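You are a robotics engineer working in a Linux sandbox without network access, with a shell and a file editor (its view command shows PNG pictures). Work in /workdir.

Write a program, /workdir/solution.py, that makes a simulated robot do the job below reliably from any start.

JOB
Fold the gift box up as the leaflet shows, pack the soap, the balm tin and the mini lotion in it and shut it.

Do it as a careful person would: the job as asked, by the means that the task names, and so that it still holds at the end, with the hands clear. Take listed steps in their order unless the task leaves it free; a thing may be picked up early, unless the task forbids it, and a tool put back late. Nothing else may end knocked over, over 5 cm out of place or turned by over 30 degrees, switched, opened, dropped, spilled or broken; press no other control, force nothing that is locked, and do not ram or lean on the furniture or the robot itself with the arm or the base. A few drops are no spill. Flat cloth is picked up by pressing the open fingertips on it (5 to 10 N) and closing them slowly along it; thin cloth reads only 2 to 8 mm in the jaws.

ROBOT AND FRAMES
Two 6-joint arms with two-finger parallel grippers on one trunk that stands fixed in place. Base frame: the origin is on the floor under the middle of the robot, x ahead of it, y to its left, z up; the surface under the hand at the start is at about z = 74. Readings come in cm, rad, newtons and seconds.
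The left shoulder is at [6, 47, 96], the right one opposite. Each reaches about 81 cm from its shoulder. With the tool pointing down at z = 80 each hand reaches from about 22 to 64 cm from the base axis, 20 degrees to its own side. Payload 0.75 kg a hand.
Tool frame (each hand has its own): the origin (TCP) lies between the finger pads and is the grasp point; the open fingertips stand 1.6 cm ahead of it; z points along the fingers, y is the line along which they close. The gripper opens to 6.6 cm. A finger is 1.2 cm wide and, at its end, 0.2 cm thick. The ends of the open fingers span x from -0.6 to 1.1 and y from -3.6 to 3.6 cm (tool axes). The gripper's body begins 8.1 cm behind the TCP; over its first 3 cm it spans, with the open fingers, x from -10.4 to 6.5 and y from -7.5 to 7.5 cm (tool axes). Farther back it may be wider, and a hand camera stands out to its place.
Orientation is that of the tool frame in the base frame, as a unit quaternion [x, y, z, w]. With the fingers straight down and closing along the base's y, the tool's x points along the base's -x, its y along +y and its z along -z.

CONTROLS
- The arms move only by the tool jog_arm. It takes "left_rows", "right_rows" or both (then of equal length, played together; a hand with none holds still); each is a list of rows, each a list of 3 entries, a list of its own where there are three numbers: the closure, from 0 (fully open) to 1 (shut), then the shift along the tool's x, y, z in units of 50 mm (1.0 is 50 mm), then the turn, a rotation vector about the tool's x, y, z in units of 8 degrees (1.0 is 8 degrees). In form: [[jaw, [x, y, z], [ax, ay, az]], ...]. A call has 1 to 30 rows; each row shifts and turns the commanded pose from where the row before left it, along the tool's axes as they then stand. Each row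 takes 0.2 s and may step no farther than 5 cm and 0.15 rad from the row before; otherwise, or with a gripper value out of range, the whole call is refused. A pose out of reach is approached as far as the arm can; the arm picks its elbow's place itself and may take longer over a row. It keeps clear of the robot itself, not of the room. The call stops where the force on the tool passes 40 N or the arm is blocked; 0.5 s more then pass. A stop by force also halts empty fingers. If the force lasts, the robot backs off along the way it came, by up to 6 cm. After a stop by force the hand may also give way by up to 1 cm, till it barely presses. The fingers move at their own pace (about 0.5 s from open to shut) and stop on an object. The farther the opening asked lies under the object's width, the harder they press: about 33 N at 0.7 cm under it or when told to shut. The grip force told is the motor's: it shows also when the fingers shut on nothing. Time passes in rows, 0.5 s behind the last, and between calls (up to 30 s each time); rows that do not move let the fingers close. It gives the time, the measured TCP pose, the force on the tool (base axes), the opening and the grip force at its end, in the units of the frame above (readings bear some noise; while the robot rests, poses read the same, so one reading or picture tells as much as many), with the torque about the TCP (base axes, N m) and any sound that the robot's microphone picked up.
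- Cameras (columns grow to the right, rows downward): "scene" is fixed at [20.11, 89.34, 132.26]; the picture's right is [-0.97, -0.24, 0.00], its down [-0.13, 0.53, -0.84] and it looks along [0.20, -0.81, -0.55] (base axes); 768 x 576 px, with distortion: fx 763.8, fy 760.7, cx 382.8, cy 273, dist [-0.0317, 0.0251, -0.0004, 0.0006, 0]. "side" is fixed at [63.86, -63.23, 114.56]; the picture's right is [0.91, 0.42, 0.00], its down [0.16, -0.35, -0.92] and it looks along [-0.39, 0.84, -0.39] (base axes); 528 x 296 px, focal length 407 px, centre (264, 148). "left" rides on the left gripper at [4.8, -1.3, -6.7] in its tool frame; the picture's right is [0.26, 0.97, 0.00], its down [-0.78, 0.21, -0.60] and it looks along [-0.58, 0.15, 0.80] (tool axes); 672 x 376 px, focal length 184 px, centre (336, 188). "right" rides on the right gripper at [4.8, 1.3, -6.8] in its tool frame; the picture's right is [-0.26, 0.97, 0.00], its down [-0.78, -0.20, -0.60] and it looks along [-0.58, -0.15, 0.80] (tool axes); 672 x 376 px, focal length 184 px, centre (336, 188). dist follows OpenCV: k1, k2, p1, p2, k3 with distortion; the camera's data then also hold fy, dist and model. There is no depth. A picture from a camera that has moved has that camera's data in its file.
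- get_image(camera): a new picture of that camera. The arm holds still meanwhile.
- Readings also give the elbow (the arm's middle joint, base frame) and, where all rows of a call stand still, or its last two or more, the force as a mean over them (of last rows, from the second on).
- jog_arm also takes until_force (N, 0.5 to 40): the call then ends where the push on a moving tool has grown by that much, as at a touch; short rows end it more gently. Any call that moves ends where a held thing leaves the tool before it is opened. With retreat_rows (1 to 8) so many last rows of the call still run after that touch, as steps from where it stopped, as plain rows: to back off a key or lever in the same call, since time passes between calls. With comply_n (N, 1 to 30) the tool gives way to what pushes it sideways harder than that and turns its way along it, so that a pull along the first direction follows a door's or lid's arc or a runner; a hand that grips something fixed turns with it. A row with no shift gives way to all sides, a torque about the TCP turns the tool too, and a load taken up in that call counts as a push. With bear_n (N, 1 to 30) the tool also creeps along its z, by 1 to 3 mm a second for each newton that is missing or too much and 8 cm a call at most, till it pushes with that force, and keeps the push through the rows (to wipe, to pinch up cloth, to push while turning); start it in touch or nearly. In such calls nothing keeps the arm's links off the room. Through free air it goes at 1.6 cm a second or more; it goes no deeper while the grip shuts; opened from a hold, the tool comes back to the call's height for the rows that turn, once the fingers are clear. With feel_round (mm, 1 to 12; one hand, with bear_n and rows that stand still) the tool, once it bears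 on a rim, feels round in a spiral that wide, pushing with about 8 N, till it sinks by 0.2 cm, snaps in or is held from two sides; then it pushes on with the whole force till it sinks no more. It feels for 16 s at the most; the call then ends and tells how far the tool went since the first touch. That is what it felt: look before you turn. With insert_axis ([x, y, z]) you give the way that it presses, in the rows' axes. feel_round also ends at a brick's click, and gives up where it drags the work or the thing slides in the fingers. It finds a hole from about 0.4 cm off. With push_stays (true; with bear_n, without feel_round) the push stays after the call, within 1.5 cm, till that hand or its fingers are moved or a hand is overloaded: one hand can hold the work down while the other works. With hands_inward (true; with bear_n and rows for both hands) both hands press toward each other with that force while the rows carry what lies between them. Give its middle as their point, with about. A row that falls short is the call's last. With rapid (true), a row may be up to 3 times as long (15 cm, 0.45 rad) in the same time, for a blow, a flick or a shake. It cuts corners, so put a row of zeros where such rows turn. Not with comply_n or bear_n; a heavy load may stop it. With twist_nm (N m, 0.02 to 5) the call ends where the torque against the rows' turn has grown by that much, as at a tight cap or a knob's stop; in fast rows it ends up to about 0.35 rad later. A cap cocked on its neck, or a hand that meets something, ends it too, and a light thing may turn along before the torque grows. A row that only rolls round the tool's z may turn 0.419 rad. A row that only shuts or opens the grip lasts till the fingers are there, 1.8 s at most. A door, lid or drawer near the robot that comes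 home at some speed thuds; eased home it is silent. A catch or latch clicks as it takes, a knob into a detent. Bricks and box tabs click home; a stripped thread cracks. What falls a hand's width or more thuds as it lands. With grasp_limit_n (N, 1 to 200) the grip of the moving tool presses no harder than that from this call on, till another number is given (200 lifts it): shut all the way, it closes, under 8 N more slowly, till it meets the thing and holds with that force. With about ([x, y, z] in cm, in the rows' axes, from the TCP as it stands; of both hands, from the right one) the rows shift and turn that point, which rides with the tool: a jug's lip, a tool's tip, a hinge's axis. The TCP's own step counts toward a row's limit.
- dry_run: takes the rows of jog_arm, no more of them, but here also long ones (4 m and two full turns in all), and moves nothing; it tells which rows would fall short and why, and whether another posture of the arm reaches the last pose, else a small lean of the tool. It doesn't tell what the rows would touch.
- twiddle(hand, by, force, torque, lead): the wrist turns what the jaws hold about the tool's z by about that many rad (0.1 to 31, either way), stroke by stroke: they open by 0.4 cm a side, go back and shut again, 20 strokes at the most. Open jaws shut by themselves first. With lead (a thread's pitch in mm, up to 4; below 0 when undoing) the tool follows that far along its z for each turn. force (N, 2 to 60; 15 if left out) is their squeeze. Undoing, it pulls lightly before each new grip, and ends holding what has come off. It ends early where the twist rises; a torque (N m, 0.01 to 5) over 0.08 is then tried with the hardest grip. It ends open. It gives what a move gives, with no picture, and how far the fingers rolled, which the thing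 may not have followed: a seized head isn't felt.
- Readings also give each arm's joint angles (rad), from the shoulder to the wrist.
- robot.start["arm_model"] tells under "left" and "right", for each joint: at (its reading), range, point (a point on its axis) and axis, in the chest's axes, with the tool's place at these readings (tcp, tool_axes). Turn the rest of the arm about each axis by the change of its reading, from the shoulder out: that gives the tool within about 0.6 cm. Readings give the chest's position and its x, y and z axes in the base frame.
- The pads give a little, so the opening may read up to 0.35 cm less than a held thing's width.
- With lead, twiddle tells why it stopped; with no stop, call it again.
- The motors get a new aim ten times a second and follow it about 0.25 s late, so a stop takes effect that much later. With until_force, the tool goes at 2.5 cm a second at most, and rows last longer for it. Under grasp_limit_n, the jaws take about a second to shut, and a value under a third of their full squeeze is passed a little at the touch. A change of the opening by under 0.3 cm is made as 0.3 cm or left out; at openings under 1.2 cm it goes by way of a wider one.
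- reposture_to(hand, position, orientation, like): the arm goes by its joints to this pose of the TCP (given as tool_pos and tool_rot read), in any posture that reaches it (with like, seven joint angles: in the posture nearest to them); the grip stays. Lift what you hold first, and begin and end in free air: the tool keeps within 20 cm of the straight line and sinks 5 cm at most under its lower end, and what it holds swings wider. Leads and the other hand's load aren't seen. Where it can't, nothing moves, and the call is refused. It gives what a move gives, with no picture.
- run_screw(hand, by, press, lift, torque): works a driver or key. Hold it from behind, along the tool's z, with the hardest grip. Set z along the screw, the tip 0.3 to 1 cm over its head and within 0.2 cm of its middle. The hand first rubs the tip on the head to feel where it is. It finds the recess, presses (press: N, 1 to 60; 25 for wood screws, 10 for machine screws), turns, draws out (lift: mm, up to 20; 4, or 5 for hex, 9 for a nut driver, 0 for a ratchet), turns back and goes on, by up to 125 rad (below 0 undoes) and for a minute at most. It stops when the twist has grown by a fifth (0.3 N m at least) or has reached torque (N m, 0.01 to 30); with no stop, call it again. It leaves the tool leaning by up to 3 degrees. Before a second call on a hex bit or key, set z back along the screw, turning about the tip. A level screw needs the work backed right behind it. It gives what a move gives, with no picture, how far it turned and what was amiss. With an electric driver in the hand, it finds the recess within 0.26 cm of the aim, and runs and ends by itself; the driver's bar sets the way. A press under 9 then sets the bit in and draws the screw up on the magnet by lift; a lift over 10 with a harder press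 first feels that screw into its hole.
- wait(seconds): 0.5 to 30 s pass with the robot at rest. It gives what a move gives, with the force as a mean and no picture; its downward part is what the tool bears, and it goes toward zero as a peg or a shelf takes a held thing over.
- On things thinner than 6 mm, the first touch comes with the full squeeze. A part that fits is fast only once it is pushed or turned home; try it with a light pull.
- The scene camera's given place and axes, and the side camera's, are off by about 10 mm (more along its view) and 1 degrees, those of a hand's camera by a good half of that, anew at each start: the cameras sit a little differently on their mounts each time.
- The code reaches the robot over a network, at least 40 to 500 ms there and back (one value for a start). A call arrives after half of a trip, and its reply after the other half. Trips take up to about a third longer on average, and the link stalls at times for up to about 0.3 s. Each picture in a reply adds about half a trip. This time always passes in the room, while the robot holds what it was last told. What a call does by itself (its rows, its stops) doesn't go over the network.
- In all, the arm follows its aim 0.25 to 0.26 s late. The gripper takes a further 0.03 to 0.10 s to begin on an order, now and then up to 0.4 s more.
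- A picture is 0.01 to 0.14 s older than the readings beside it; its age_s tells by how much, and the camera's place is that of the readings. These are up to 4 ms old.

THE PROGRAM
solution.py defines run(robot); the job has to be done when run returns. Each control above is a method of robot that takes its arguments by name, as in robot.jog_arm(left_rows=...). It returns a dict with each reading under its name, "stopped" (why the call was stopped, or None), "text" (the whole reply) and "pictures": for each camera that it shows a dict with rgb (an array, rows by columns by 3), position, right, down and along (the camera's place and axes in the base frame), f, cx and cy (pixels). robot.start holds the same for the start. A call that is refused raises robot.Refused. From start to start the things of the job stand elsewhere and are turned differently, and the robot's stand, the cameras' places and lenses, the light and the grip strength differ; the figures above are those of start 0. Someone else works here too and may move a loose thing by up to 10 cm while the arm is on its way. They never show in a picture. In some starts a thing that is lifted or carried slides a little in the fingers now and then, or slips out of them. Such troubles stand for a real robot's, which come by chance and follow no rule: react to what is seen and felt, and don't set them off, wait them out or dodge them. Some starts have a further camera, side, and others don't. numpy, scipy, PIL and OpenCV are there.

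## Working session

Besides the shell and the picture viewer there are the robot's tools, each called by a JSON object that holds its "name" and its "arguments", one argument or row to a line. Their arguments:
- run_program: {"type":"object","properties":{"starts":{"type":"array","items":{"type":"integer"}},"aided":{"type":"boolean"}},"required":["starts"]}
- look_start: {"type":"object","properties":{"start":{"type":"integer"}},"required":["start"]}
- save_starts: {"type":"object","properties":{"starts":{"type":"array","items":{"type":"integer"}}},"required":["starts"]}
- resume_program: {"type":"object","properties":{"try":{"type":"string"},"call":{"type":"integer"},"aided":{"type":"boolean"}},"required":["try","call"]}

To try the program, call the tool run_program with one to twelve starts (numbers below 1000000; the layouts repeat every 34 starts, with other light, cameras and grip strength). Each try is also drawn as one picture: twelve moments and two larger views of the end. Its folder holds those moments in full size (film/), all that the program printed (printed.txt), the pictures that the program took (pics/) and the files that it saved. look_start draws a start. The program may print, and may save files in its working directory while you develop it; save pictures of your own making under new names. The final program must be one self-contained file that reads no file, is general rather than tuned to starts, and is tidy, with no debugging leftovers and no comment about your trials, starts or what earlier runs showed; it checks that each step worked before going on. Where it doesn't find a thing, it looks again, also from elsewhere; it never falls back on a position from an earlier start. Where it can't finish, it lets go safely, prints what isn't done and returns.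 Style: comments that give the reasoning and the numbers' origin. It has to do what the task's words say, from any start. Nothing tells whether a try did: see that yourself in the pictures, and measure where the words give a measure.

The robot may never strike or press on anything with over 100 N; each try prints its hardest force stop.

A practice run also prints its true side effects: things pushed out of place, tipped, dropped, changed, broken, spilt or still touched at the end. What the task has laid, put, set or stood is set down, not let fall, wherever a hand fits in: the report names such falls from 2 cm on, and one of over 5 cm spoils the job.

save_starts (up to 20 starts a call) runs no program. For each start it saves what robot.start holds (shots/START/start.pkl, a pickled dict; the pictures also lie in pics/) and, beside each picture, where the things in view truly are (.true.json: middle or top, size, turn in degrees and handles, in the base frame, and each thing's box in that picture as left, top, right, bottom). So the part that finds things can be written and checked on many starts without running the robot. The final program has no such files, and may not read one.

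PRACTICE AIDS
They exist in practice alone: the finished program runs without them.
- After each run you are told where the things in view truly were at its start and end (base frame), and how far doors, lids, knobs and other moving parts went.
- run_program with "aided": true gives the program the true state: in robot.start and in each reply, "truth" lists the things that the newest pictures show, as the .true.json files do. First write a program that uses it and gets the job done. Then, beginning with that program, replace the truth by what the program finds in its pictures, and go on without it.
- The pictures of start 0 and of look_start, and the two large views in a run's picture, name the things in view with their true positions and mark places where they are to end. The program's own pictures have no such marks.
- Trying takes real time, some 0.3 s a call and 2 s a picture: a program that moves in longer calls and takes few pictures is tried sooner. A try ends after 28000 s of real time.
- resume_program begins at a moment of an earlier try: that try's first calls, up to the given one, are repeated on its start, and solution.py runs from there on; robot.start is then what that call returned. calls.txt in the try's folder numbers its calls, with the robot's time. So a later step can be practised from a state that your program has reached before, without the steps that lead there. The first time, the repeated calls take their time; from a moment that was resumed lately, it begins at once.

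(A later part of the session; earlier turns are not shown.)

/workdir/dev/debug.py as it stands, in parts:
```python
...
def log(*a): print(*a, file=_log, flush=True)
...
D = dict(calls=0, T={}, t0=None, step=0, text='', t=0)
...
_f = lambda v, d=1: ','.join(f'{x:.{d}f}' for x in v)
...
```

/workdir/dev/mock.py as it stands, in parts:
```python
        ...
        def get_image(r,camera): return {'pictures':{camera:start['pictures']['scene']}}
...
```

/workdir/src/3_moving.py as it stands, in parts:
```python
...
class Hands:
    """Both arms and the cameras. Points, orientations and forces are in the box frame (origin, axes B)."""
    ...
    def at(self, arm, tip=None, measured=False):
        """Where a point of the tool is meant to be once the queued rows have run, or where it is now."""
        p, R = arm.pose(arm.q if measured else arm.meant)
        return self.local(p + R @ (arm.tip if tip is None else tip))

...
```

View /workdir/runs/070_start136/film.png

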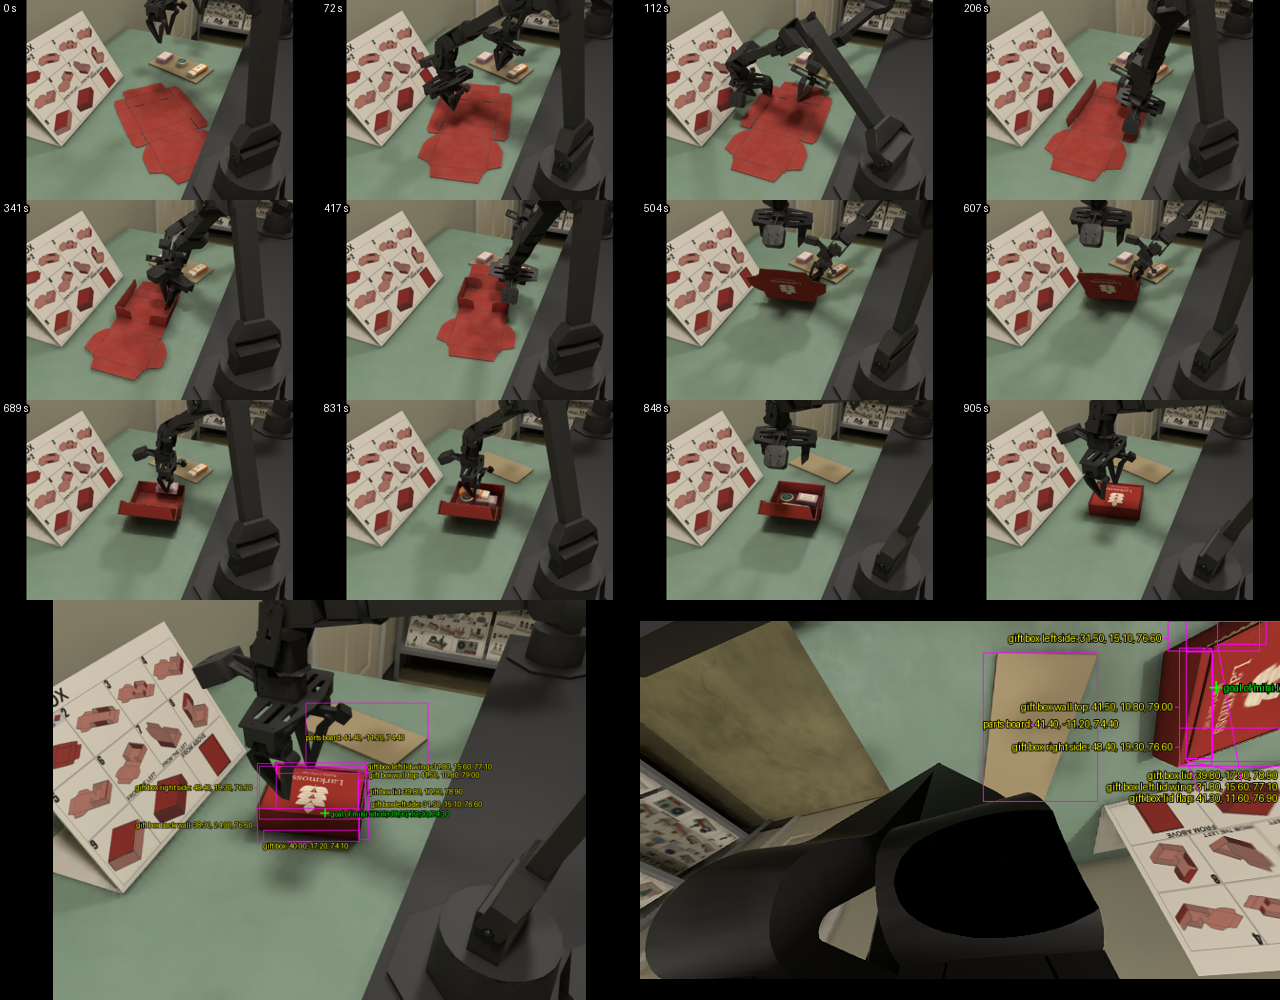

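```bash
cd /workdir; dev/ls runs/071_start138 "pack tin" | head -50; echo; dev/ls runs/071_start146 "pack lotion" | head -40
```

```text
-- #273 t=689 pack tin
#275 sweep<locate r -7.0,-24.1,20.8 e -0.2,-0.2,-0.2 F -3,-3,-1 | -0.2,-0.1,-1.0 bw=40 f=59  
#276 FIND tin right span 26 z 74.8 46.3,-10.3,74.8 yaw -8 | 45.8,-10.5,75.8 yaw -44.0 T0
#279 sweep<bare_spot r -5.4,-17.9,21.1 e 0.0,0.1,0.1 F -6,-4,-1 | -0.2,-0.1,-1.0 bw=40? f=59  
#281 sweep<bare_spot r -5.3,-18.0,20.9 e 0.1,0.0,-0.1 F 5,4,1 | -0.2,-0.1,-1.0 bw=40? f=59  
#285 FIND tin right span 1.2 z 74.8 46.2,-10.3,74.8 yaw -8 | 45.8,-10.5,75.8 yaw -44.0 T0
#288 carry<advance r 0.4,-28.0,1.1 e -0.1,0.0,-0.4 F -1,-0,1 w4.72 | -0.2,-0.1,-1.0 bw=40 f=59  
#289 lift_to<carry r -12.2,-12.0,5.1 e -0.0,0.2,0.1 F 0,-1,-2 w4.72 | -0.2,-0.1,-1.0 bw=40? f=59  
#293 set_down<carry r -12.3,-12.3,0.4 e -0.1,-0.1,-0.3 F 0,0,1 w4.72 | -0.2,-0.1,-1.0 bw=40? f=59  
#294 set_down<carry r -12.2,-12.3,9.9 e 0.0,-0.1,-0.1 F -1,0,-2 w5.63 | -0.2,-0.1,-1.0 bw=40? f=59  
#295 FIND tin right span 1.2 z 74.0 30.3,2.0,74.0 yaw -8 | 29.9,2.0,75.0 yaw -23.0 T0
#299 FIND tin left span 1.2 z 74.0 30.1,2.0,74.0 yaw -8 | 29.9,2.0,75.0 yaw -23.0 T0
#302 carry<advance l -12.0,-12.1,0.6 e 0.1,0.1,-0.1 F 1,1,4 w4.72 | -0.2,-0.1,-1.0 bw=40 f=59?  
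#303 lift_to<carry l -6.2,-9.3,6.7 e -10.6,-7.9,-0.2 F 0,-1,-1 w0.00 | -0.2,-0.1,-1.0 bw=40 f=59? stopped in row 8 (left hand): the held thing left the tool; the commanded pose is now the me
#304 let_go<pack_good l -6.1,-9.5,7.0 e 0.0,-0.2,0.3 F 1,-2,-2 w1.53 | -0.2,-0.1,-1.0 bw=40 f=59?  
#305 let_go<pack_good l -6.3,-9.3,20.8 e -0.1,-0.0,0.8 F 0,-0,-2 w2.62 | -0.2,-0.1,-1.0 bw=40 f=59?  
#306 let_go<pack_good r -15.8,-36.3,24.1 e -0.1,-0.0,0.1 F 3,1,-1 | -0.2,-0.1,-1.0 bw=40 f=59?  
#307 let_go<pack_good r -15.8,-36.3,24.2 e -0.1,-0.0,0.2 F 3,1,0 | -0.2,-0.1,-1.0 bw=40 f=59?  
#310 LOOK SLSLSL at 38.9,16.8,13.8 bw=41 f=58 gw=85  | -0.1,-0.1,-0.8 bw=40 f=59 iw=99 wt=80
#312 sweep<locate r -7.0,-23.8,21.3 e -0.2,0.0,0.4 F -3,-2,-1 | -0.1,-0.1,-0.8 bw=40 f=59  
#313 FIND tin right span 26 z 74.8 none | 26.7,-2.3,75.0 yaw -79.0 T180
#313 FIND tin right span 26 z 74.0 none | 26.7,-2.3,75.0 yaw -79.0 T180
#314 sweep<locate r -6.5,-23.9,21.2 e 0.2,-0.1,0.2 F -4,-2,-2 | -0.1,-0.1,-0.8 bw=40 f=59  
#315 FIND tin right span 26 z 74.8 none | 26.7,-2.3,75.0 yaw -79.0 T180
#315 FIND tin right span 26 z 74.0 none | 26.7,-2.3,75.0 yaw -79.0 T180
#316 sweep<locate r -6.7,-23.9,20.9 e 0.0,-0.1,-0.1 F 3,3,0 | -0.1,-0.1,-0.8 bw=40 f=59  
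#317 FIND tin right span 26 z 74.8 none | 26.7,-2.3,75.0 yaw -79.0 T180
#317 FIND tin right span 26 z 74.0 none | 26.7,-2.3,75.0 yaw -79.0 T180
#318 FIND tin scene span 40 z 74.8 none | 26.7,-2.3,75.0 yaw -79.0 T180
#318 FIND tin scene span 40 z 74.0 none | 26.7,-2.3,75.0 yaw -79.0 T180
#320 sweep<locate l -1.7,-2.6,21.0 e -0.2,-0.1,0.0 F -2,3,0 | -0.1,-0.1,-0.8 bw=40? f=59?  
#321 FIND tin left span 26 z 74.8 none | 26.7,-2.3,75.0 yaw -79.0 T180
#321 FIND tin left span 26 z 74.0 none | 26.7,-2.3,75.0 yaw -79.0 T180
#322 sweep<locate l -1.2,-2.4,21.0 e 0.3,0.1,0.1 F -3,3,-1 | -0.1,-0.1,-0.8 bw=40? f=59?  
#323 FIND tin left span 26 z 74.8 none | 26.7,-2.3,75.0 yaw -79.0 T180
#323 FIND tin left span 26 z 74.0 none | 26.7,-2.3,75.0 yaw -79.0 T180
#324 sweep<locate l -1.5,-2.6,21.0 e -0.0,-0.2,0.1 F 2,-4,0 | -0.1,-0.1,-0.8 bw=40? f=59?  
#325 FIND tin left span 26 z 74.8 none | 26.7,-2.3,75.0 yaw -79.0 T180
#325 FIND tin left span 26 z 74.0 none | 26.7,-2.3,75.0 yaw -79.0 T180
#326 FIND tin scene span 40 z 74.8 none | 26.7,-2.3,75.0 yaw -79.0 T180
#326 FIND tin scene span 40 z 74.0 none | 26.7,-2.3,75.0 yaw -79.0 T180
#328 sweep<locate r -11.7,-43.2,20.9 e -0.2,0.1,-0.1 F 3,1,0 | -0.1,-0.1,-0.8 bw=40 f=59  
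#329 FIND tin right span 26 z 74.8 none | 26.7,-2.3,75.0 yaw -79.0 T180
#329 FIND tin right span 26 z 74.0 none | 26.7,-2.3,75.0 yaw -79.0 T180
#330 sweep<locate r -11.5,-43.3,20.8 e 0.0,-0.0,-0.2 F -3,0,-1 | -0.1,-0.1,-0.8 bw=40 f=59  
#331 FIND tin right span 26 z 74.8 none | 26.7,-2.3,75.0 yaw -79.0 T180
#331 FIND tin right span 26 z 74.0 none | 26.7,-2.3,75.0 yaw -79.0 T180
#332 sweep<locate r -11.4,-43.3,21.3 e 0.1,-0.1,0.3 F 2,1,0 | -0.1,-0.1,-0.8 bw=40 f=59  
#333 FIND tin right span 26 z 74.8 none | 26.7,-2.3,75.0 yaw -79.0 T180
#333 FIND tin right span 26 z 74.0 none | 26.7,-2.3,75.0 yaw -79.0 T180

-- #312 t=667 pack lotion
#314 sweep<locate r -7.5,-24.0,20.6 e -0.0,-0.2,-0.5 F -2,-3,-1 | -0.1,0.0,0.3 bw=41 f=59  
#315 FIND lotion right span 26 z 74.8 50.0,-4.9,74.8 yaw 303 | 50.3,-5.0,75.9 yaw -146.0 T0
#318 sweep<bare_spot r -6.0,-17.9,21.4 e -0.1,0.1,0.4 F -6,-5,-1 | -0.1,0.0,0.3 bw=41? f=59  
#320 sweep<bare_spot r -5.6,-18.1,21.1 e 0.3,-0.0,0.1 F 6,6,1 | -0.1,0.0,0.3 bw=41? f=59  
#324 FIND lotion right span 1.2 z 74.8 50.3,-4.8,74.8 yaw 303 | 50.3,-5.0,75.9 yaw -146.0 T0
#327 carry<advance r 5.3,-23.9,1.1 e 0.0,-0.0,-0.4 F -8,-3,0 w3.61 | -0.1,0.0,0.3 bw=41? f=59  
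#328 lift_to<carry r -12.2,-12.1,5.2 e 0.4,0.0,0.2 F 4,5,-2 w3.61 | -0.1,0.0,0.3 bw=41? f=59  
#332 set_down<carry r -12.8,-12.2,0.3 e -0.2,-0.1,-0.4 F -4,-4,1 w3.61 | -0.1,0.0,0.3 bw=41? f=59  
#333 set_down<carry r -12.6,-11.7,9.9 e 0.0,0.4,-0.1 F 1,-1,-3 w4.51 | -0.1,0.0,0.3 bw=41? f=59  
#334 FIND lotion right span 1.2 z 74.0 29.8,2.0,74.0 yaw 324 | 29.8,1.9,75.1 yaw -126.0 T0
#339 FIND lotion left span 1.2 z 74.0 29.7,1.9,74.0 yaw 323 | 29.8,1.9,75.1 yaw -126.0 T0
#342 carry<advance l -13.0,-11.9,0.4 e -0.1,0.3,-0.3 F -0,4,1 w3.61 | -0.1,0.0,0.3 bw=41 f=59?  
#343 lift_to<carry l -7.7,-8.3,6.7 e -8.2,-12.1,-0.2 F 0,-0,-0 w0.00 | -0.1,0.0,0.3 bw=41 f=59? stopped in row 7 (left hand): the held thing left the tool; the commanded pose is now the meas
#344 let_go<pack_good l -7.5,-8.6,6.9 e 0.2,-0.2,0.1 F 1,-1,-1 w1.51 | -0.1,0.0,0.3 bw=41 f=59?  
#345 let_go<pack_good l -7.5,-8.6,20.8 e 0.2,-0.2,0.8 F 1,-1,-2 w2.60 | -0.1,0.0,0.3 bw=41 f=59?  
#346 let_go<pack_good r -16.4,-35.3,24.7 e 0.3,0.1,0.6 F 3,2,1 w6.05 | -0.1,0.0,0.3 bw=41 f=59?  
#347 let_go<pack_good r -16.3,-35.4,24.7 e 0.3,0.0,0.6 F 2,2,0 w6.05 | -0.1,0.0,0.3 bw=41 f=59?  
#350 LOOK SLSLSL at 39.0,17.0,14.7 bw=41 f=59  | 0.0,-0.1,0.3 bw=41 f=59 iw=100? wt=79
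#352 sweep<locate r -7.5,-24.2,21.3 e -0.1,-0.3,0.3 F -4,-4,-1 | 0.0,-0.1,0.3 bw=41 f=59  
#353 FIND lotion right span 26 z 74.8 none | 30.9,5.5,75.9 yaw -49.0 T90
#353 FIND lotion right span 26 z 74.0 none | 30.9,5.5,75.9 yaw -49.0 T90
#354 sweep<locate r -7.1,-23.9,21.0 e 0.2,-0.0,-0.0 F -5,-3,-2 | 0.0,-0.1,0.3 bw=41 f=59  
#355 FIND lotion right span 26 z 74.8 none | 30.9,5.5,75.9 yaw -49.0 T90
#355 FIND lotion right span 26 z 74.0 none | 30.9,5.5,75.9 yaw -49.0 T90
#356 sweep<locate r -7.4,-23.9,20.8 e -0.1,-0.0,-0.2 F 3,3,-1 | 0.0,-0.1,0.3 bw=41 f=59  
#357 FIND lotion right span 26 z 74.8 none | 30.9,5.5,75.9 yaw -49.0 T90
#357 FIND lotion right span 26 z 74.0 none | 30.9,5.5,75.9 yaw -49.0 T90
#358 FIND lotion scene span 40 z 74.8 none | 30.9,5.5,75.9 yaw -49.0 T90
#358 FIND lotion scene span 40 z 74.0 none | 30.9,5.5,75.9 yaw -49.0 T90
#360 sweep<locate l -1.4,-2.6,20.8 e 0.4,0.1,-0.1 F -2,3,-0 | 0.0,-0.1,0.3 bw=41? f=59?  
#361 FIND lotion left span 26 z 74.8 none | 30.9,5.5,75.9 yaw -49.0 T90
#361 FIND lotion left span 26 z 74.0 none | 30.9,5.5,75.9 yaw -49.0 T90
#362 sweep<locate l -1.9,-2.8,21.3 e -0.1,-0.2,0.3 F -2,3,-1 | 0.0,-0.1,0.3 bw=41? f=59?  
#363 FIND lotion left span 26 z 74.8 none | 30.9,5.5,75.9 yaw -49.0 T90
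#363 FIND lotion left span 26 z 74.0 none | 30.9,5.5,75.9 yaw -49.0 T90
#364 sweep<locate l -1.9,-2.8,20.9 e -0.1,-0.2,-0.1 F 1,-4,1 | 0.0,-0.1,0.3 bw=41? f=59?  
#365 FIND lotion left span 26 z 74.8 none | 30.9,5.5,75.9 yaw -49.0 T90
#365 FIND lotion left span 26 z 74.0 none | 30.9,5.5,75.9 yaw -49.0 T90
#366 FIND lotion scene span 40 z 74.8 none | 30.9,5.5,75.9 yaw -49.0 T90
```

```bash
cd /workdir; W=230 dev/ls runs/071_start145 "== .* crease_front" | head -70
```

```text
== #149 t=338 crease_front
-- #149 t=338 try: the front wall does not stay folded
#154 pinch<act2 l -8.7,-0.0,1.9 e 0.2,-0.0,0.0 F -1,0,1 w0.18 | -0.0,0.0,-0.5  
#155 slide<act2 l -8.6,0.1,1.9 e 0.3,0.1,0.0 F -3,1,3 w0.18 | 0.0,0.2,0.0  
#158 hold<act2 r 5.2,-15.4,0.1 e -0.3,-0.1,-0.2 F -5,-6,20 w0.00 | 0.0,0.2,0.0  
#159 swing<act2 l -8.7,-6.2,7.5 e 0.2,0.5,0.3 F -6,5,2 w0.20 | 0.2,-4.6,0.0 T72 fw=68 wt=3  
#161 swing<act2 l -8.7,-2.0,5.7 e 0.2,0.4,0.0 F 0,-3,-3 w0.18 | 0.1,-1.0,0.0 T35 fw=33  
#162 act2<crease_front r 5.2,-17.8,10.5 e -0.3,0.2,-0.5 F 4,4,-1 w0.00 | 0.4,-0.7,1.0 T34 fw=33  
#163 swing<act2 l -8.7,0.2,2.0 e 0.2,0.2,0.1 F -0,-0,4 w0.26 | -0.1,0.2,0.0 fw=33  
#164 act2<crease_front l -8.8,0.3,2.0 e 0.1,0.3,0.1 F -0,-1,3 w0.18 r -6.2,-29.0,13.8 e 0.2,0.3,-0.2 F 1,2,-2 w0.00 | -0.2,0.3,0.0 fw=33  
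#165 slide<act2 l -8.4,0.1,2.0 e 0.5,0.1,0.1 F -1,3,1 w0.18 | 0.2,0.2,0.0 fw=33  
#166 act2<crease_front l -8.4,0.2,9.0 e 0.5,0.2,0.0 F 0,-0,-1 w3.28 | 0.2,0.2,0.0 fw=33  
#168 LOOK SLSLSL at 38.7,12.8,13.8 fw=34  | -0.0,-0.1,-0.8 fw=33 ns=86
== #168 t=388 roll_front
-- #168 t=388 try: the front wall does not lock
#171 hold<roll_strip l -0.6,4.4,0.1 e -0.1,0.1,-0.1 F -2,7,24 w0.00 | -0.0,-0.1,-0.8 fw=33  
#175 roll_strip<act2 r -2.7,-5.0,1.9 e -0.2,-0.0,0.0 F -2,5,4 w2.86 | 0.1,-0.2,0.2 iw=62 wt=97  
#176 seat_tabs<act2 r -2.6,-6.5,2.1 e -0.1,0.1,-0.3 F -1,-2,2 w2.16 | 0.2,-0.5,0.2 iw=65 wt=94 stopped in row 2 (left hand): the force on the tool passed its limit at 40 N (the readings are from after the stop); the commanded pose
#177 let_go<roll_front l -0.5,3.9,0.4 e 0.1,-0.3,0.2 F -1,0,-0 w1.54 | 0.2,-0.2,0.2 iw=82  
#178 let_go<roll_front l -0.7,6.5,20.4 e -0.4,-0.2,0.4 F 0,-0,-2 w2.60 | -0.1,-0.0,2.2 iw=85  
#179 let_go<roll_front r -2.6,-6.2,2.7 e -0.0,0.3,0.6 F 1,2,-1 w3.23 | 0.1,-0.5,2.2 iw=72 wt=71  
#180 let_go<roll_front r -4.7,-6.0,13.2 e 0.1,0.1,1.2 F 1,0,-3 w3.26 | -1.5,-1.6,-0.8 T17 bw=3 fw=74 iw=56 l=3 wt=59  
#184 let_go<look l 0.3,12.0,25.6 e 0.0,-0.0,0.2 F -1,-0,1 | -1.5,-1.5,-0.8 T18 bw=3 fw=73 iw=56 l=3 wt=59  
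#185 let_go<look l 0.3,12.0,25.6 e 0.0,-0.0,0.2 F 0,-0,0 | -1.5,-1.4,-0.8 T18 bw=3 fw=72 iw=56 l=3 wt=59  
#186 let_go<look r -4.7,-5.9,13.5 e 0.0,0.1,0.3 F 0,0,-2 w4.73 | -1.8,0.1,-1.8 fw=50 iw=49 l=3? wt=53  
#187 let_go<look r -4.7,-5.9,13.5 e 0.0,0.1,0.3 F -0,-0,-2 w4.73 | -1.8,0.1,-1.8 fw=50 iw=49 l=3? wt=53  
#191 LOOK s!l!s!l!s!l!SLSLSL at 36.9,13.0,12.6 iw=50 fw=58  | -0.0,-0.0,-0.6 fw=50? iw=49 wt=53?
-- #191 t=433 try: the front wall does not lock
#194 hold<roll_strip l -0.7,4.4,0.0 e -0.2,0.1,-0.2 F -4,7,25 w0.00 | -0.0,-0.1,-0.6 fw=50 iw=49 wt=53  
#197 roll_strip<act2 r -2.6,-3.8,3.8 e -0.1,1.1,1.9 F -8,-1,16 w3.92 | 0.1,-0.1,-0.6 iw=124  
#198 seat_tabs<act2 r -2.6,-5.6,4.0 e -0.1,1.0,1.6 F -1,3,7 w2.75 | 0.1,-0.1,-0.6 iw=125  
#199 seat_tabs<act2 r -2.6,-5.7,4.0 e -0.1,0.9,1.6 F -0,2,8 w2.75 | 0.1,-0.1,-0.6 iw=118 wt=9  
#202 seat_tabs<act2 l 6.2,-6.0,5.4 e -0.1,0.1,0.3 F 0,2,18 w0.00 | 0.1,-0.2,-0.6 iw=108 wt=28  
#203 seat_tabs<act2 l 6.3,-5.9,5.3 e -0.0,0.3,0.2 F 3,0,28 w0.00 | 0.1,-0.1,-0.6 wt=41  
#204 seat_tabs<act2 l 5.9,-4.9,3.0 e -0.4,1.2,-2.1 F 3,-2,-0 w0.00 | 0.2,0.4,-1.6 iw=118 wt=60  
#205 seat_tabs<act2 l 9.7,-0.5,13.3 e 0.7,-0.5,3.3 F 4,-4,-0 w0.00 | 0.4,0.2,-1.6 iw=119 wt=60  
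#206 seat_tabs<act2 r -5.6,-6.2,9.5 e -0.2,0.3,0.5 F 2,2,-1 w2.64 | -2.7,-0.0,-3.6 fw=52 iw=71 wt=27  
#207 overlook<act2 l 0.1,12.2,27.0 e 0.0,0.1,2.0 F 2,-3,1 | -2.7,-0.0,-3.6 fw=52 iw=71 wt=27  
#209 LOOK SLSLSL at 34.3,13.0,9.6 iw=60 fw=54 OFF wt+10 iw-11 | -0.0,-0.1,-0.6 fw=52 iw=71 wt=27
-- #209 t=475 try: the front wall does not lock
#212 hold<roll_strip l -1.2,4.2,0.0 e -0.7,-0.1,-0.2 F -5,5,20 w0.00 | -0.0,-0.1,-0.6 fw=52 iw=71 wt=27  
#215 roll_strip<act2 r -2.5,-5.6,1.3 e 0.0,-0.6,-0.6 F -0,2,1 w2.73 | 0.1,-0.2,-0.6 iw=116 wt=55 stopped in row 24 (right hand): the held thing left the tool; the commanded pose is now the measured one  BUMPED stopped in row 24 (r
#216 let_go<roll_front l -1.0,3.9,0.1 e 0.0,-0.1,-0.0 F -2,4,18 w1.23 | 0.1,-0.5,0.4 iw=112 wt=54  
#217 let_go<roll_front l -0.7,6.8,18.2 e 0.1,0.2,-1.8 F 1,0,-2 w2.55 | -0.1,-1.0,4.4 iw=106 wt=52  
#218 let_go<roll_front r -2.6,-5.4,1.4 e -0.1,0.1,0.1 F 1,3,-1 w4.29 | -0.1,-1.4,4.4 fw=85 iw=93 wt=42  
#219 let_go<roll_front r -5.0,-6.5,11.8 e -0.3,0.0,-0.2 F 0,0,-4 w4.49 | -2.4,-2.4,4.4 T18 fw=71 l=3 wt=16  
#223 let_go<look l 0.2,12.0,25.8 e 0.1,-0.0,0.1 F 1,1,1 | -2.4,-2.3,4.4 T18 fw=71 l=3 wt=16  
#224 let_go<look l 0.1,12.0,25.7 e 0.1,0.0,0.1 F -2,-0,0 | -2.4,-2.3,4.4 T18 fw=71 l=3 wt=16  
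#225 let_go<look r -5.0,-6.3,12.1 e 0.0,0.2,0.4 F 2,3,-2 w5.96 | -2.9,-0.2,1.4 fw=52 iw=71 wt=17  
#226 let_go<look r -7.4,-5.9,17.2 e -0.1,0.3,0.9 F 0,-0,-1 w5.96 | -2.9,-0.2,1.4 fw=52 iw=71 wt=17  
#230 LOOK s!l!s!l!s!l!SLSLSL at 31.4,12.8,11.6 iw=53 fw=59 OFF iw-18 nbe+8 | -0.1,-0.0,-0.6 fw=52? iw=71 wt=17?
-- #230 t=518 try: the front wall does not lock
#233 hold<roll_strip l -0.6,4.5,0.1 e -0.1,0.2,-0.2 F -2,6,21 w0.00 | -0.1,-0.0,-0.6 fw=52 iw=71 wt=17  
#236 roll_strip<act2 r -2.0,-4.2,3.2 e 0.5,0.7,1.4 F 0,3,8 w4.16 | -0.1,-0.0,-0.6 fw=80 iw=122 wt=3  
#237 seat_tabs<act2 r -2.2,-5.8,3.4 e 0.3,0.8,1.0 F 6,9,-1 w4.07 | -0.4,-0.3,-0.6 fw=80 iw=123  
#238 seat_tabs<act2 r -2.2,-5.8,3.4 e 0.3,0.7,1.0 F 6,7,-1 w4.11 | -0.4,-0.3,-0.6 fw=80 iw=119 wt=7  
#241 seat_tabs<act2 l 6.3,-5.9,4.7 e -0.0,0.2,-0.4 F -1,2,13 w0.00 | -0.5,-0.5,-0.6 fw=80 iw=118 wt=8  
#242 seat_tabs<act2 l 6.2,-6.0,4.7 e -0.1,0.2,-0.4 F -1,3,22 w0.00 | -0.5,-0.5,-0.6 T1 fw=80 iw=118 wt=8  
#243 seat_tabs<act2 l 6.3,-6.0,4.6 e -0.0,0.2,-0.5 F 0,0,28 w0.00 | -0.5,-0.5,-0.6 T1 fw=80 iw=118 wt=8  
#244 seat_tabs<act2 l 9.3,-0.5,10.1 e 0.3,-0.5,0.1 F 4,-3,-1 w0.00 | -0.5,-0.5,-0.6 T1 fw=81 iw=118 wt=9  
#245 seat_tabs<act2 r -5.7,-6.2,8.8 e -0.3,0.3,-0.2 F 1,1,-4 w4.03 | -3.7,-1.8,-0.6 T7 bw=-3 fw=78 iw=124  
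#249 let_go<look l 0.1,11.7,25.1 e -0.1,0.0,-0.1 F -2,0,-1 | -3.6,-1.8,-0.6 T8 bw=-3 fw=78 iw=125 wt=-4  
#250 let_go<look l 0.1,11.7,25.1 e -0.1,0.0,-0.1 F -1,1,0 | -3.6,-1.7,-0.6 T8 fw=78 iw=126 wt=-4  
#251 let_go<look r -5.8,-5.9,9.2 e -0.1,0.2,0.2 F -1,-2,1 w5.57 | -4.0,-0.2,-0.6 fw=52 iw=74 wt=14  
#252 let_go<look r -9.0,-5.6,13.2 e -0.4,0.6,0.1 F 1,5,-1 w5.57 | -4.0,-0.2,-0.6 fw=52 iw=74 wt=14  
#256 LOOK s!LSLs!l!SLSLSL at 27.6,12.6,10.9 iw=61 fw=56 OFF iw-13 nbe+7 | -0.2,0.0,0.1 fw=52? iw=74 wt=14?
STOPPED roll_front Stuck('the front wall does not lock') ['run:1876', 'roll_front:1317', '_repeat:1850', 'repeat:947']
#257 let_go<run l 3.6,11.3,25.1 e -0.0,0.0,0.0 F -0,0,0 | -0.2,0.0,0.1 fw=52? iw=74 wt=14?  
#258 let_go<run l 3.6,11.3,25.1 e -0.0,0.0,0.0 F -1,-1,0 | -0.2,0.0,0.1 fw=52? iw=74 wt=14?  
#259 let_go<run r -2.6,-34.9,24.5 e 0.0,-0.0,-0.0 F -0,-1,0 | -0.2,0.0,0.1 fw=52? iw=74 wt=14?  
```

```bash
cd /workdir; ls runs/071_start145 runs/071_start145/film | head -60 | tr '\n' ' '; sed -n 168,182p runs/071_start145/calls.txt | cut -c1-260; grep -h "#17[456] " runs/071_start145/log.txt | cut -c1-600; for r in runs/071_*; do grep -h -A2 "hold<roll_strip" $r/log.txt | head -3 | cut -c1-95; done
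```

```text
runs/071_start145: calls.txt ex100.pkl ex109.pkl ex122.pkl ex131.pkl ex140.pkl ex149.pkl ex168.pkl ex183.pkl ex191.pkl ex209.pkl ex222.pkl ex230.pkl ex248.pkl ex256.pkl ex47.pkl ex56.pkl ex68.pkl ex75.pkl ex80.pkl ex88.pkl ex95.pkl film film.png log.txt pics printed.txt solution.py w0.pkl w100.pkl w122.pkl w131.pkl w140.pkl w149.pkl w168.pkl w191.pkl w209.pkl w230.pkl w38.pkl w47.pkl w56.pkl w80.pkl  runs/071_start145/film: 00_0s.png 01_36s.png 02_79s.png 03_103s.png 04_154s.png 05_212s.png 06_260s.png 07_334s.png 08_421s.png 09_501s.png 10_546s.png 11_580s.png 168 388.6 s get_image
169 391.8 s jog_arm
170 392.7 s jog_arm
171 394.3 s jog_arm
172 399.0 s jog_arm
173 400.0 s jog_arm
174 406.8 s jog_arm
175 409.4 s jog_arm
176 410.4 s jog_arm
177 411.8 s jog_arm
178 414.9 s jog_arm
179 416.8 s jog_arm
180 419.4 s jog_arm
181 421.2 s jog_arm
182 421.4 s get_image
#175 roll_strip<act2 r -2.7,-5.0,1.9 e -0.2,-0.0,0.0 F -2,5,4 w2.86 | 0.1,-0.2,0.2 fbe=87 ffe=90 fs=90 fw=89 iw=62 nbe=87 nfe=90 ns=90 wt=97  
#176 seat_tabs<act2 r -2.6,-6.5,2.1 e -0.1,0.1,-0.3 F -1,-2,2 w2.16 | 0.2,-0.5,0.2 fbe=87 ffe=90 fs=90 fw=89 iw=65 nbe=86 nfe=90 ns=90 wt=94 stopped in row 2 (left hand): the force on the tool passed its limit at 40 N (the readings are from after the stop); the commanded pose is now the measured one  BUMPED stopped in row 2 (left hand): the force on the tool passed its limit at 40 N (the readings are from after the stop); the commanded pose is now the measured one
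#155 hold<roll_strip l -0.4,4.5,0.2 e 0.1,0.2,-0.1 F -5,7,24 w0.00 | -0.1,-0.1,-0.7 fbe=87 ffe=
#159 roll_strip<act2 r -2.9,-4.9,1.7 e -0.4,0.1,-0.1 F -3,4,3 w2.88 | -0.0,-0.2,-0.7 fbe=87 ffe
#160 seat_tabs<act2 r -2.9,-6.7,2.3 e -0.4,-0.1,-0.1 F 2,4,1 w0.84 | -0.0,-0.3,-0.7 fbe=87 ffe=
#275 hold<roll_strip l -0.4,4.6,0.0 e 0.1,0.3,-0.2 F -4,5,24 w0.00 | 0.0,0.0,-0.1 fbe=87 ffe=85
#279 roll_strip<act2 r -2.6,-5.0,2.0 e -0.1,-0.1,0.2 F -3,4,3 w2.84 | 0.0,0.0,-0.1 fbe=87 ffe=9
#280 seat_tabs<act2 r -2.6,-6.8,2.7 e -0.1,-0.2,0.3 F 1,3,3 w0.83 | 0.1,-0.2,0.9 fbe=87 ffe=90 
#181 hold<roll_strip l -0.6,4.5,-0.1 e -0.1,0.2,-0.3 F -4,8,24 w0.00 | 0.1,0.1,-0.4 fbe=87 ffe=
#185 roll_strip<act2 r -3.0,-5.0,1.8 e -0.5,-0.0,-0.1 F -4,1,4 w2.84 | 0.1,0.0,-0.4 fbe=87 ffe=
#186 seat_tabs<act2 r -2.9,-6.8,2.2 e -0.4,-0.2,-0.2 F 3,3,-0 w0.84 | 0.2,-0.1,0.6 fbe=87 ffe=9
#172 hold<roll_strip l -0.7,4.7,0.0 e -0.2,0.4,-0.2 F -3,4,21 w0.00 | -0.0,-0.1,0.4 fbe=88 ffe=
#176 roll_strip<act2 r -2.8,-5.0,1.8 e -0.3,-0.1,-0.0 F -5,-0,5 w2.83 | 0.1,-0.1,0.4 fbe=88 ffe
#177 seat_tabs<act2 r -2.6,-6.8,2.2 e -0.1,-0.2,-0.2 F 2,4,-1 w0.83 | 0.1,-0.2,0.4 fbe=88 ffe=9
#171 hold<roll_strip l -0.6,4.4,0.1 e -0.1,0.1,-0.1 F -2,7,24 w0.00 | -0.0,-0.1,-0.8 fbe=87 ffe
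#175 roll_strip<act2 r -2.7,-5.0,1.9 e -0.2,-0.0,0.0 F -2,5,4 w2.86 | 0.1,-0.2,0.2 fbe=87 ffe=9
#176 seat_tabs<act2 r -2.6,-6.5,2.1 e -0.1,0.1,-0.3 F -1,-2,2 w2.16 | 0.2,-0.5,0.2 fbe=87 ffe=9
#155 hold<roll_strip l -0.6,4.6,-0.0 e -0.1,0.3,-0.3 F -4,5,22 w0.00 | 0.1,-0.1,0.6 fbe=87 ffe=
#159 roll_strip<act2 r -2.4,-5.2,2.1 e 0.1,-0.2,0.2 F -4,2,3 w2.86 | 0.2,-0.2,0.6 fbe=87 ffe=90
#160 seat_tabs<act2 r -2.2,-7.0,2.5 e 0.3,-0.4,0.1 F 1,4,0 w0.84 | 0.3,-0.4,0.6 fbe=87 ffe=90 f
#174 hold<roll_strip l -0.5,4.6,-0.0 e 0.0,0.3,-0.3 F -4,6,25 w0.00 | 0.1,-0.1,0.4 fbe=88 ffe=8
#178 roll_strip<act2 r -3.1,-5.0,1.5 e -0.6,-0.1,-0.3 F -4,1,3 w2.80 | 0.2,-0.2,0.4 fbe=88 ffe=
#179 seat_tabs<act2 r -2.9,-6.8,2.0 e -0.4,-0.3,-0.4 F -0,1,-0 w0.84 | 0.3,-0.2,0.4 fbe=88 ffe=
#233 hold<roll_strip l -0.6,4.4,0.0 e -0.1,0.1,-0.3 F -2,6,24 w0.00 | 0.1,0.0,0.4 fbe=86 ffe=85
#237 roll_strip<act2 r -2.6,-5.0,1.8 e -0.1,-0.1,-0.0 F -4,2,5 w2.92 | 0.2,-0.1,0.4 fbe=86 ffe=
#238 seat_tabs<act2 r -2.7,-6.7,2.4 e -0.2,-0.2,0.0 F -0,2,1 w0.85 | 0.2,-0.3,0.4 fbe=86 ffe=90
#158 hold<roll_strip l -0.5,4.5,0.1 e 0.0,0.2,-0.2 F -3,6,24 w0.00 | -0.1,0.1,0.4 fbe=86 ffe=85
#162 roll_strip<act2 r -2.9,-4.9,1.7 e -0.4,0.0,-0.2 F -4,1,4 w2.81 | -0.0,-0.0,0.4 fbe=86 ffe=
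#163 seat_tabs<act2 r -2.7,-6.7,2.2 e -0.2,-0.1,-0.2 F -0,2,-0 w0.81 | -0.0,-0.1,1.4 fbe=86 ffe
```

```bash
cd /workdir; cat > dev/x_f.py <<'E'

_go1 = Hands.go
def _gof(s, *a, **k):
    try: return _go1(s, *a, **k)
    finally:
        r = D['last']; log('   FF', D['calls'], r['left_contact_force'], r['right_contact_force'], _f(s.at(s.left, measured=True)), s.left.q.round(2))
        if 174 <= D['calls'] <= 178 and not D.get('pic'):
            D['pic'] = 1; s.robot.r.get_image(camera='scene'); s.robot.r.get_image(camera='right')
Hands.go = _gof
E
dev/mk runs/071_start145/w168.pkl stop=raise_back dev/x_f.py
```

```text
(no output)
```

{"name": "resume_program", "arguments": {
  "try": "071_start145",
  "call": 168,
  "aided": true
}}

```text
start 145: the program ran to its end; ended at 460 s after 35 calls; force stops 0; side effects: none; picture: runs/072_start145/film.png
truly, at the start (base frame, cm): gift box middle [44.8, 22.3, 74.1], turned 23.0 degrees; soap middle [56.6, -17.8, 75.9], turned -138.0 degrees; gift box inside top [44.7, 22.5, 74.3], turned 23.0 degrees; balm tin middle [50.6, -11.3, 75.8], turned -154.0 degrees; mini lotion middle [46.3, -3.5, 75.9], turned -59.0 degrees; gift box left side middle [34.6, 18.1, 74.1], turned to 0.0 degrees (shut 90.0, open 0.0); gift box left back ear middle [31.0, 26.6, 74.1], turned to 0.0 degrees (shut 90.0, open 0.0); gift box left front ear middle [38.2, 9.3, 74.1], turned to -0.0 degrees (shut 90.0, open 0.0); gift box back wall middle [41.2, 30.9, 74.1], turned to -0.0 degrees (shut 90.0, open 0.0); gift box front wall middle [48.4, 13.7, 74.1], turned to -0.0 degrees (shut 90.0, open 0.0); gift box wall top middle [49.4, 11.2, 74.1], turned to -0.0 degrees (shut 90.0, open 0.0); gift box inner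 wall middle [50.5, 8.7, 74.1], turned to 0.0 degrees (shut 90.0, open 0.0); gift box left lid wing middle [28.5, 35.5, 74.1], turned to 0.0 degrees (shut 90.0, open 0.0); gift box lid middle [37.8, 39.0, 74.1], turned to -0.0 degrees (shut 90.0, open 0.0); gift box right side middle [55.0, 26.6, 74.1], turned to 0.0 degrees (shut 90.0, open 0.0); parts board middle [51.4, -10.7, 74.4], turned -144.0 degrees
truly, at the end (base frame, cm): gift box middle [39.3, 12.7, 74.2], turned 14.0 degrees; soap middle [56.6, -17.8, 75.9], turned -138.0 degrees; gift box inside top [39.2, 12.9, 74.3], turned 14.0 degrees; balm tin middle [50.6, -11.3, 75.8], turned -154.0 degrees; mini lotion middle [46.3, -3.5, 75.9], turned -59.0 degrees; gift box left front ear middle [35.2, 5.0, 76.6], turned to 89.6 degrees (shut 90.0, open 0.0); gift box wall top middle [40.8, 6.3, 79.0], turned to 80.4 degrees (shut 90.0, open 0.0); gift box inner wall middle [40.7, 6.7, 76.7], turned to 98.7 degrees (shut 90.0, open 0.0); gift box front wall middle [40.9, 6.0, 76.6], turned to 89.5 degrees (shut 90.0, open 0.0); gift box left side middle [30.8, 10.7, 76.6], turned to 88.8 degrees (shut 90.0, open 0.0); gift box right front ear middle [46.4, 7.7, 76.6], turned to 89.6 degrees (shut 90.0, open 0.0); gift box left back ear middle [31.8, 17.9, 76.6], turned to 86.5 degrees (shut 90.0, open 0.0); gift box right side middle [47.7, 14.8, 76.6], turned to 88.8 degrees (shut 90.0, open 0.0); gift box right back ear middle [43.5, 20.7, 76.6], turned to 86.6 degrees (shut 90.0, open 0.0); gift box back wall middle [37.1, 21.8, 74.2], turned to -0.1 degrees (shut 90.0, open 0.0); parts board middle [51.4, -10.7, 74.4], turned -144.0 degrees
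truly, parts that move: gift box left side turns from 90 (shut) to 0 (open) degrees: 0 at the start, 0 to 143.1 on the way, 88.8 at the end; gift box left back ear turns from 90 (shut) to 0 (open) degrees: 0 at the start, -19.7 to 149.7 on the way, 86.5 at the end; gift box left front ear turns from 90 (shut) to 0 (open) degrees: -0 at the start, -19.7 to 150.8 on the way, 89.6 at the end; gift box back wall turns from 90 (shut) to 0 (open) degrees: -0 at the start, -1.2 to 0.4 on the way, -0.1 at the end; gift box front wall turns from 90 (shut) to 0 (open) degrees: -0 at the start, -1.2 to 90 on the way, 89.5 at the end; gift box wall top turns from 90 (shut) to 0 (open) degrees: -0 at the start, -0.3 to 97.1 on the way, 80.4 at the end; gift box inner wall turns from 90 (shut) to 0 (open) degrees: 0 at the start, 0 to 110.4 on the way, 98.7 at the end; gift box left lid wing turns from 90 (shut) to 0 (open) degrees: 0 at the start, 0 to 0.2 on the way, 0.2 at the end
finished
```

```bash
cd /workdir; dev/ls runs/072_start145 | cut -c1-150 | head -24; ls runs/072_start145/pics | tr '\n' ' '
```

```text
== #168 t=389 roll_front
-- #168 t=389 try: the front wall does not lock
#169 _gof<over l -0.3,4.7,2.7 e 0.2,0.4,0.1 F -2,1,2 w0.00 | -0.0,-0.1,-0.8 fw=33  
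   FF 169 [-1.7, 0.1, 1.9] [1.8, 1.6, -1.1] -0.3,4.7,2.7 [-0.53  0.46  2.17 -1.43  0.44 -1.03]
#170 _gof<over l -0.0,4.4,1.4 e 0.5,0.1,0.3 F -2,2,2 w0.00 | -0.0,-0.1,-0.8 fw=33  
   FF 170 [-2.3, 1.6, 1.7] [1.3, 2.1, -1.1] -0.0,4.4,1.4 [-0.53  0.5   2.16 -1.55  0.44 -0.9 ]
#171 _gof<hold l -0.5,4.4,0.1 e 0.0,0.1,-0.1 F -2,4,22 w0.00 | -0.0,-0.1,-0.8 fw=33  
   FF 171 [-2.7, 3.8, 22.3] [2.2, 1.3, -1.0] -0.5,4.4,0.1 [-0.54  0.54  2.16 -1.59  0.44 -0.84]
#172 _gof<over r -2.3,-17.0,5.7 e 0.2,0.1,-0.0 F 1,1,1 w0.00 | -0.0,-0.1,-0.8 fw=33  
   FF 172 [-3.3, 3.9, 22.7] [0.6, 1.1, 1.5] -0.5,4.4,0.1 [-0.54  0.54  2.16 -1.59  0.44 -0.84]
#173 _gof<over r -2.4,-17.0,4.5 e 0.1,0.1,0.2 F -1,-1,2 w0.00 | -0.0,-0.1,-0.8 fw=33  
   FF 173 [-3.7, 3.7, 22.6] [-1.0, -1.2, 1.5] -0.5,4.4,0.1 [-0.54  0.54  2.16 -1.59  0.44 -0.84]
#175 _gof<roll_strip r -2.7,-5.0,2.0 e -0.2,-0.1,0.1 F -3,4,4 w2.82 | 0.1,-0.2,0.2 iw=62 wt=97  
   FF 175 [-0.5, 0.0, 18.5] [-3.5, 3.7, 3.6] -0.5,4.4,0.1 [-0.54  0.54  2.16 -1.59  0.44 -0.84]
#176 _gof<seat_tabs r -2.7,-6.8,2.4 e -0.2,-0.2,0.0 F 2,4,-0 w0.84 | 0.1,-0.4,0.2 iw=110 wt=70  
   FF 176 [-0.9, 0.5, 19.6] [0.8, 3.9, -0.3] -0.5,4.3,0.1 [-0.54  0.54  2.16 -1.59  0.44 -0.84]
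#177 _gof<seat_tabs r -2.7,-6.8,2.4 e -0.2,-0.2,-0.0 F 2,3,-0 w0.84 | 0.1,-0.4,0.2 iw=110 wt=70  
   FF 177 [-0.9, 1.8, 20.9] [1.5, 3.9, -0.2] -0.5,4.3,0.1 [-0.54  0.54  2.16 -1.59  0.44 -0.84]
#178 _gof<over l 5.8,-5.8,7.0 e -0.5,0.4,-0.6 F -2,3,1 w0.00 | 0.2,-0.4,0.2 iw=110 wt=70  
   FF 178 [-2.2, 2.3, 1.4] [0.3, 1.9, -1.6] 5.8,-5.8,7.0 [-0.61  0.95  0.9  -0.39  1.4  -2.34]
#179 _gof<over l 6.0,-6.1,6.0 e -0.3,0.0,-0.1 F -4,4,1 w0.00 | 0.2,-0.4,0.2 iw=110 wt=70  
   FF 179 [-4.9, 3.3, 0.7] [0.8, 1.2, -0.8] 6.0,-6.1,6.0 [-0.62  0.97  0.88 -0.39  1.38 -2.34]
#180 _gof<seat_tabs l 6.3,-6.3,5.2 e -0.0,-0.2,0.1 F 1,-1,17 w0.00 | 0.2,-0.4,-0.8 T1 iw=109 wt=71  
   FF 180 [1.4, -0.4, 17.2] [1.3, 1.6, -2.9] 6.3,-6.3,5.2 [-0.62  0.98  0.9  -0.38  1.34 -2.35]
202_left.json 202_left.png 211_scene.json 211_scene.png 212_right.json 212_right.png 224_scene.json 224_scene.png 225_left.json 225_left.png 239_scene.json 239_scene.png 240_left.json 240_left.png 
```

```bash
cd /workdir; python3 -c "
import cv2,numpy as np
a=cv2.imread('runs/072_start145/pics/211_scene.png'); b=cv2.imread('runs/072_start145/pics/212_right.png')
a=cv2.resize(a[0:400,200:640],None,fx=1.5,fy=1.5); b=cv2.resize(b,(672,376)); o=np.zeros((600,660+672,3),np.uint8); o[:,:660]=a; o[:376,660:]=b
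cv2.imwrite('/tmp/v.png',(255*(o/255.)**0.6).astype(np.uint8))"
```

```text
(no output)
```

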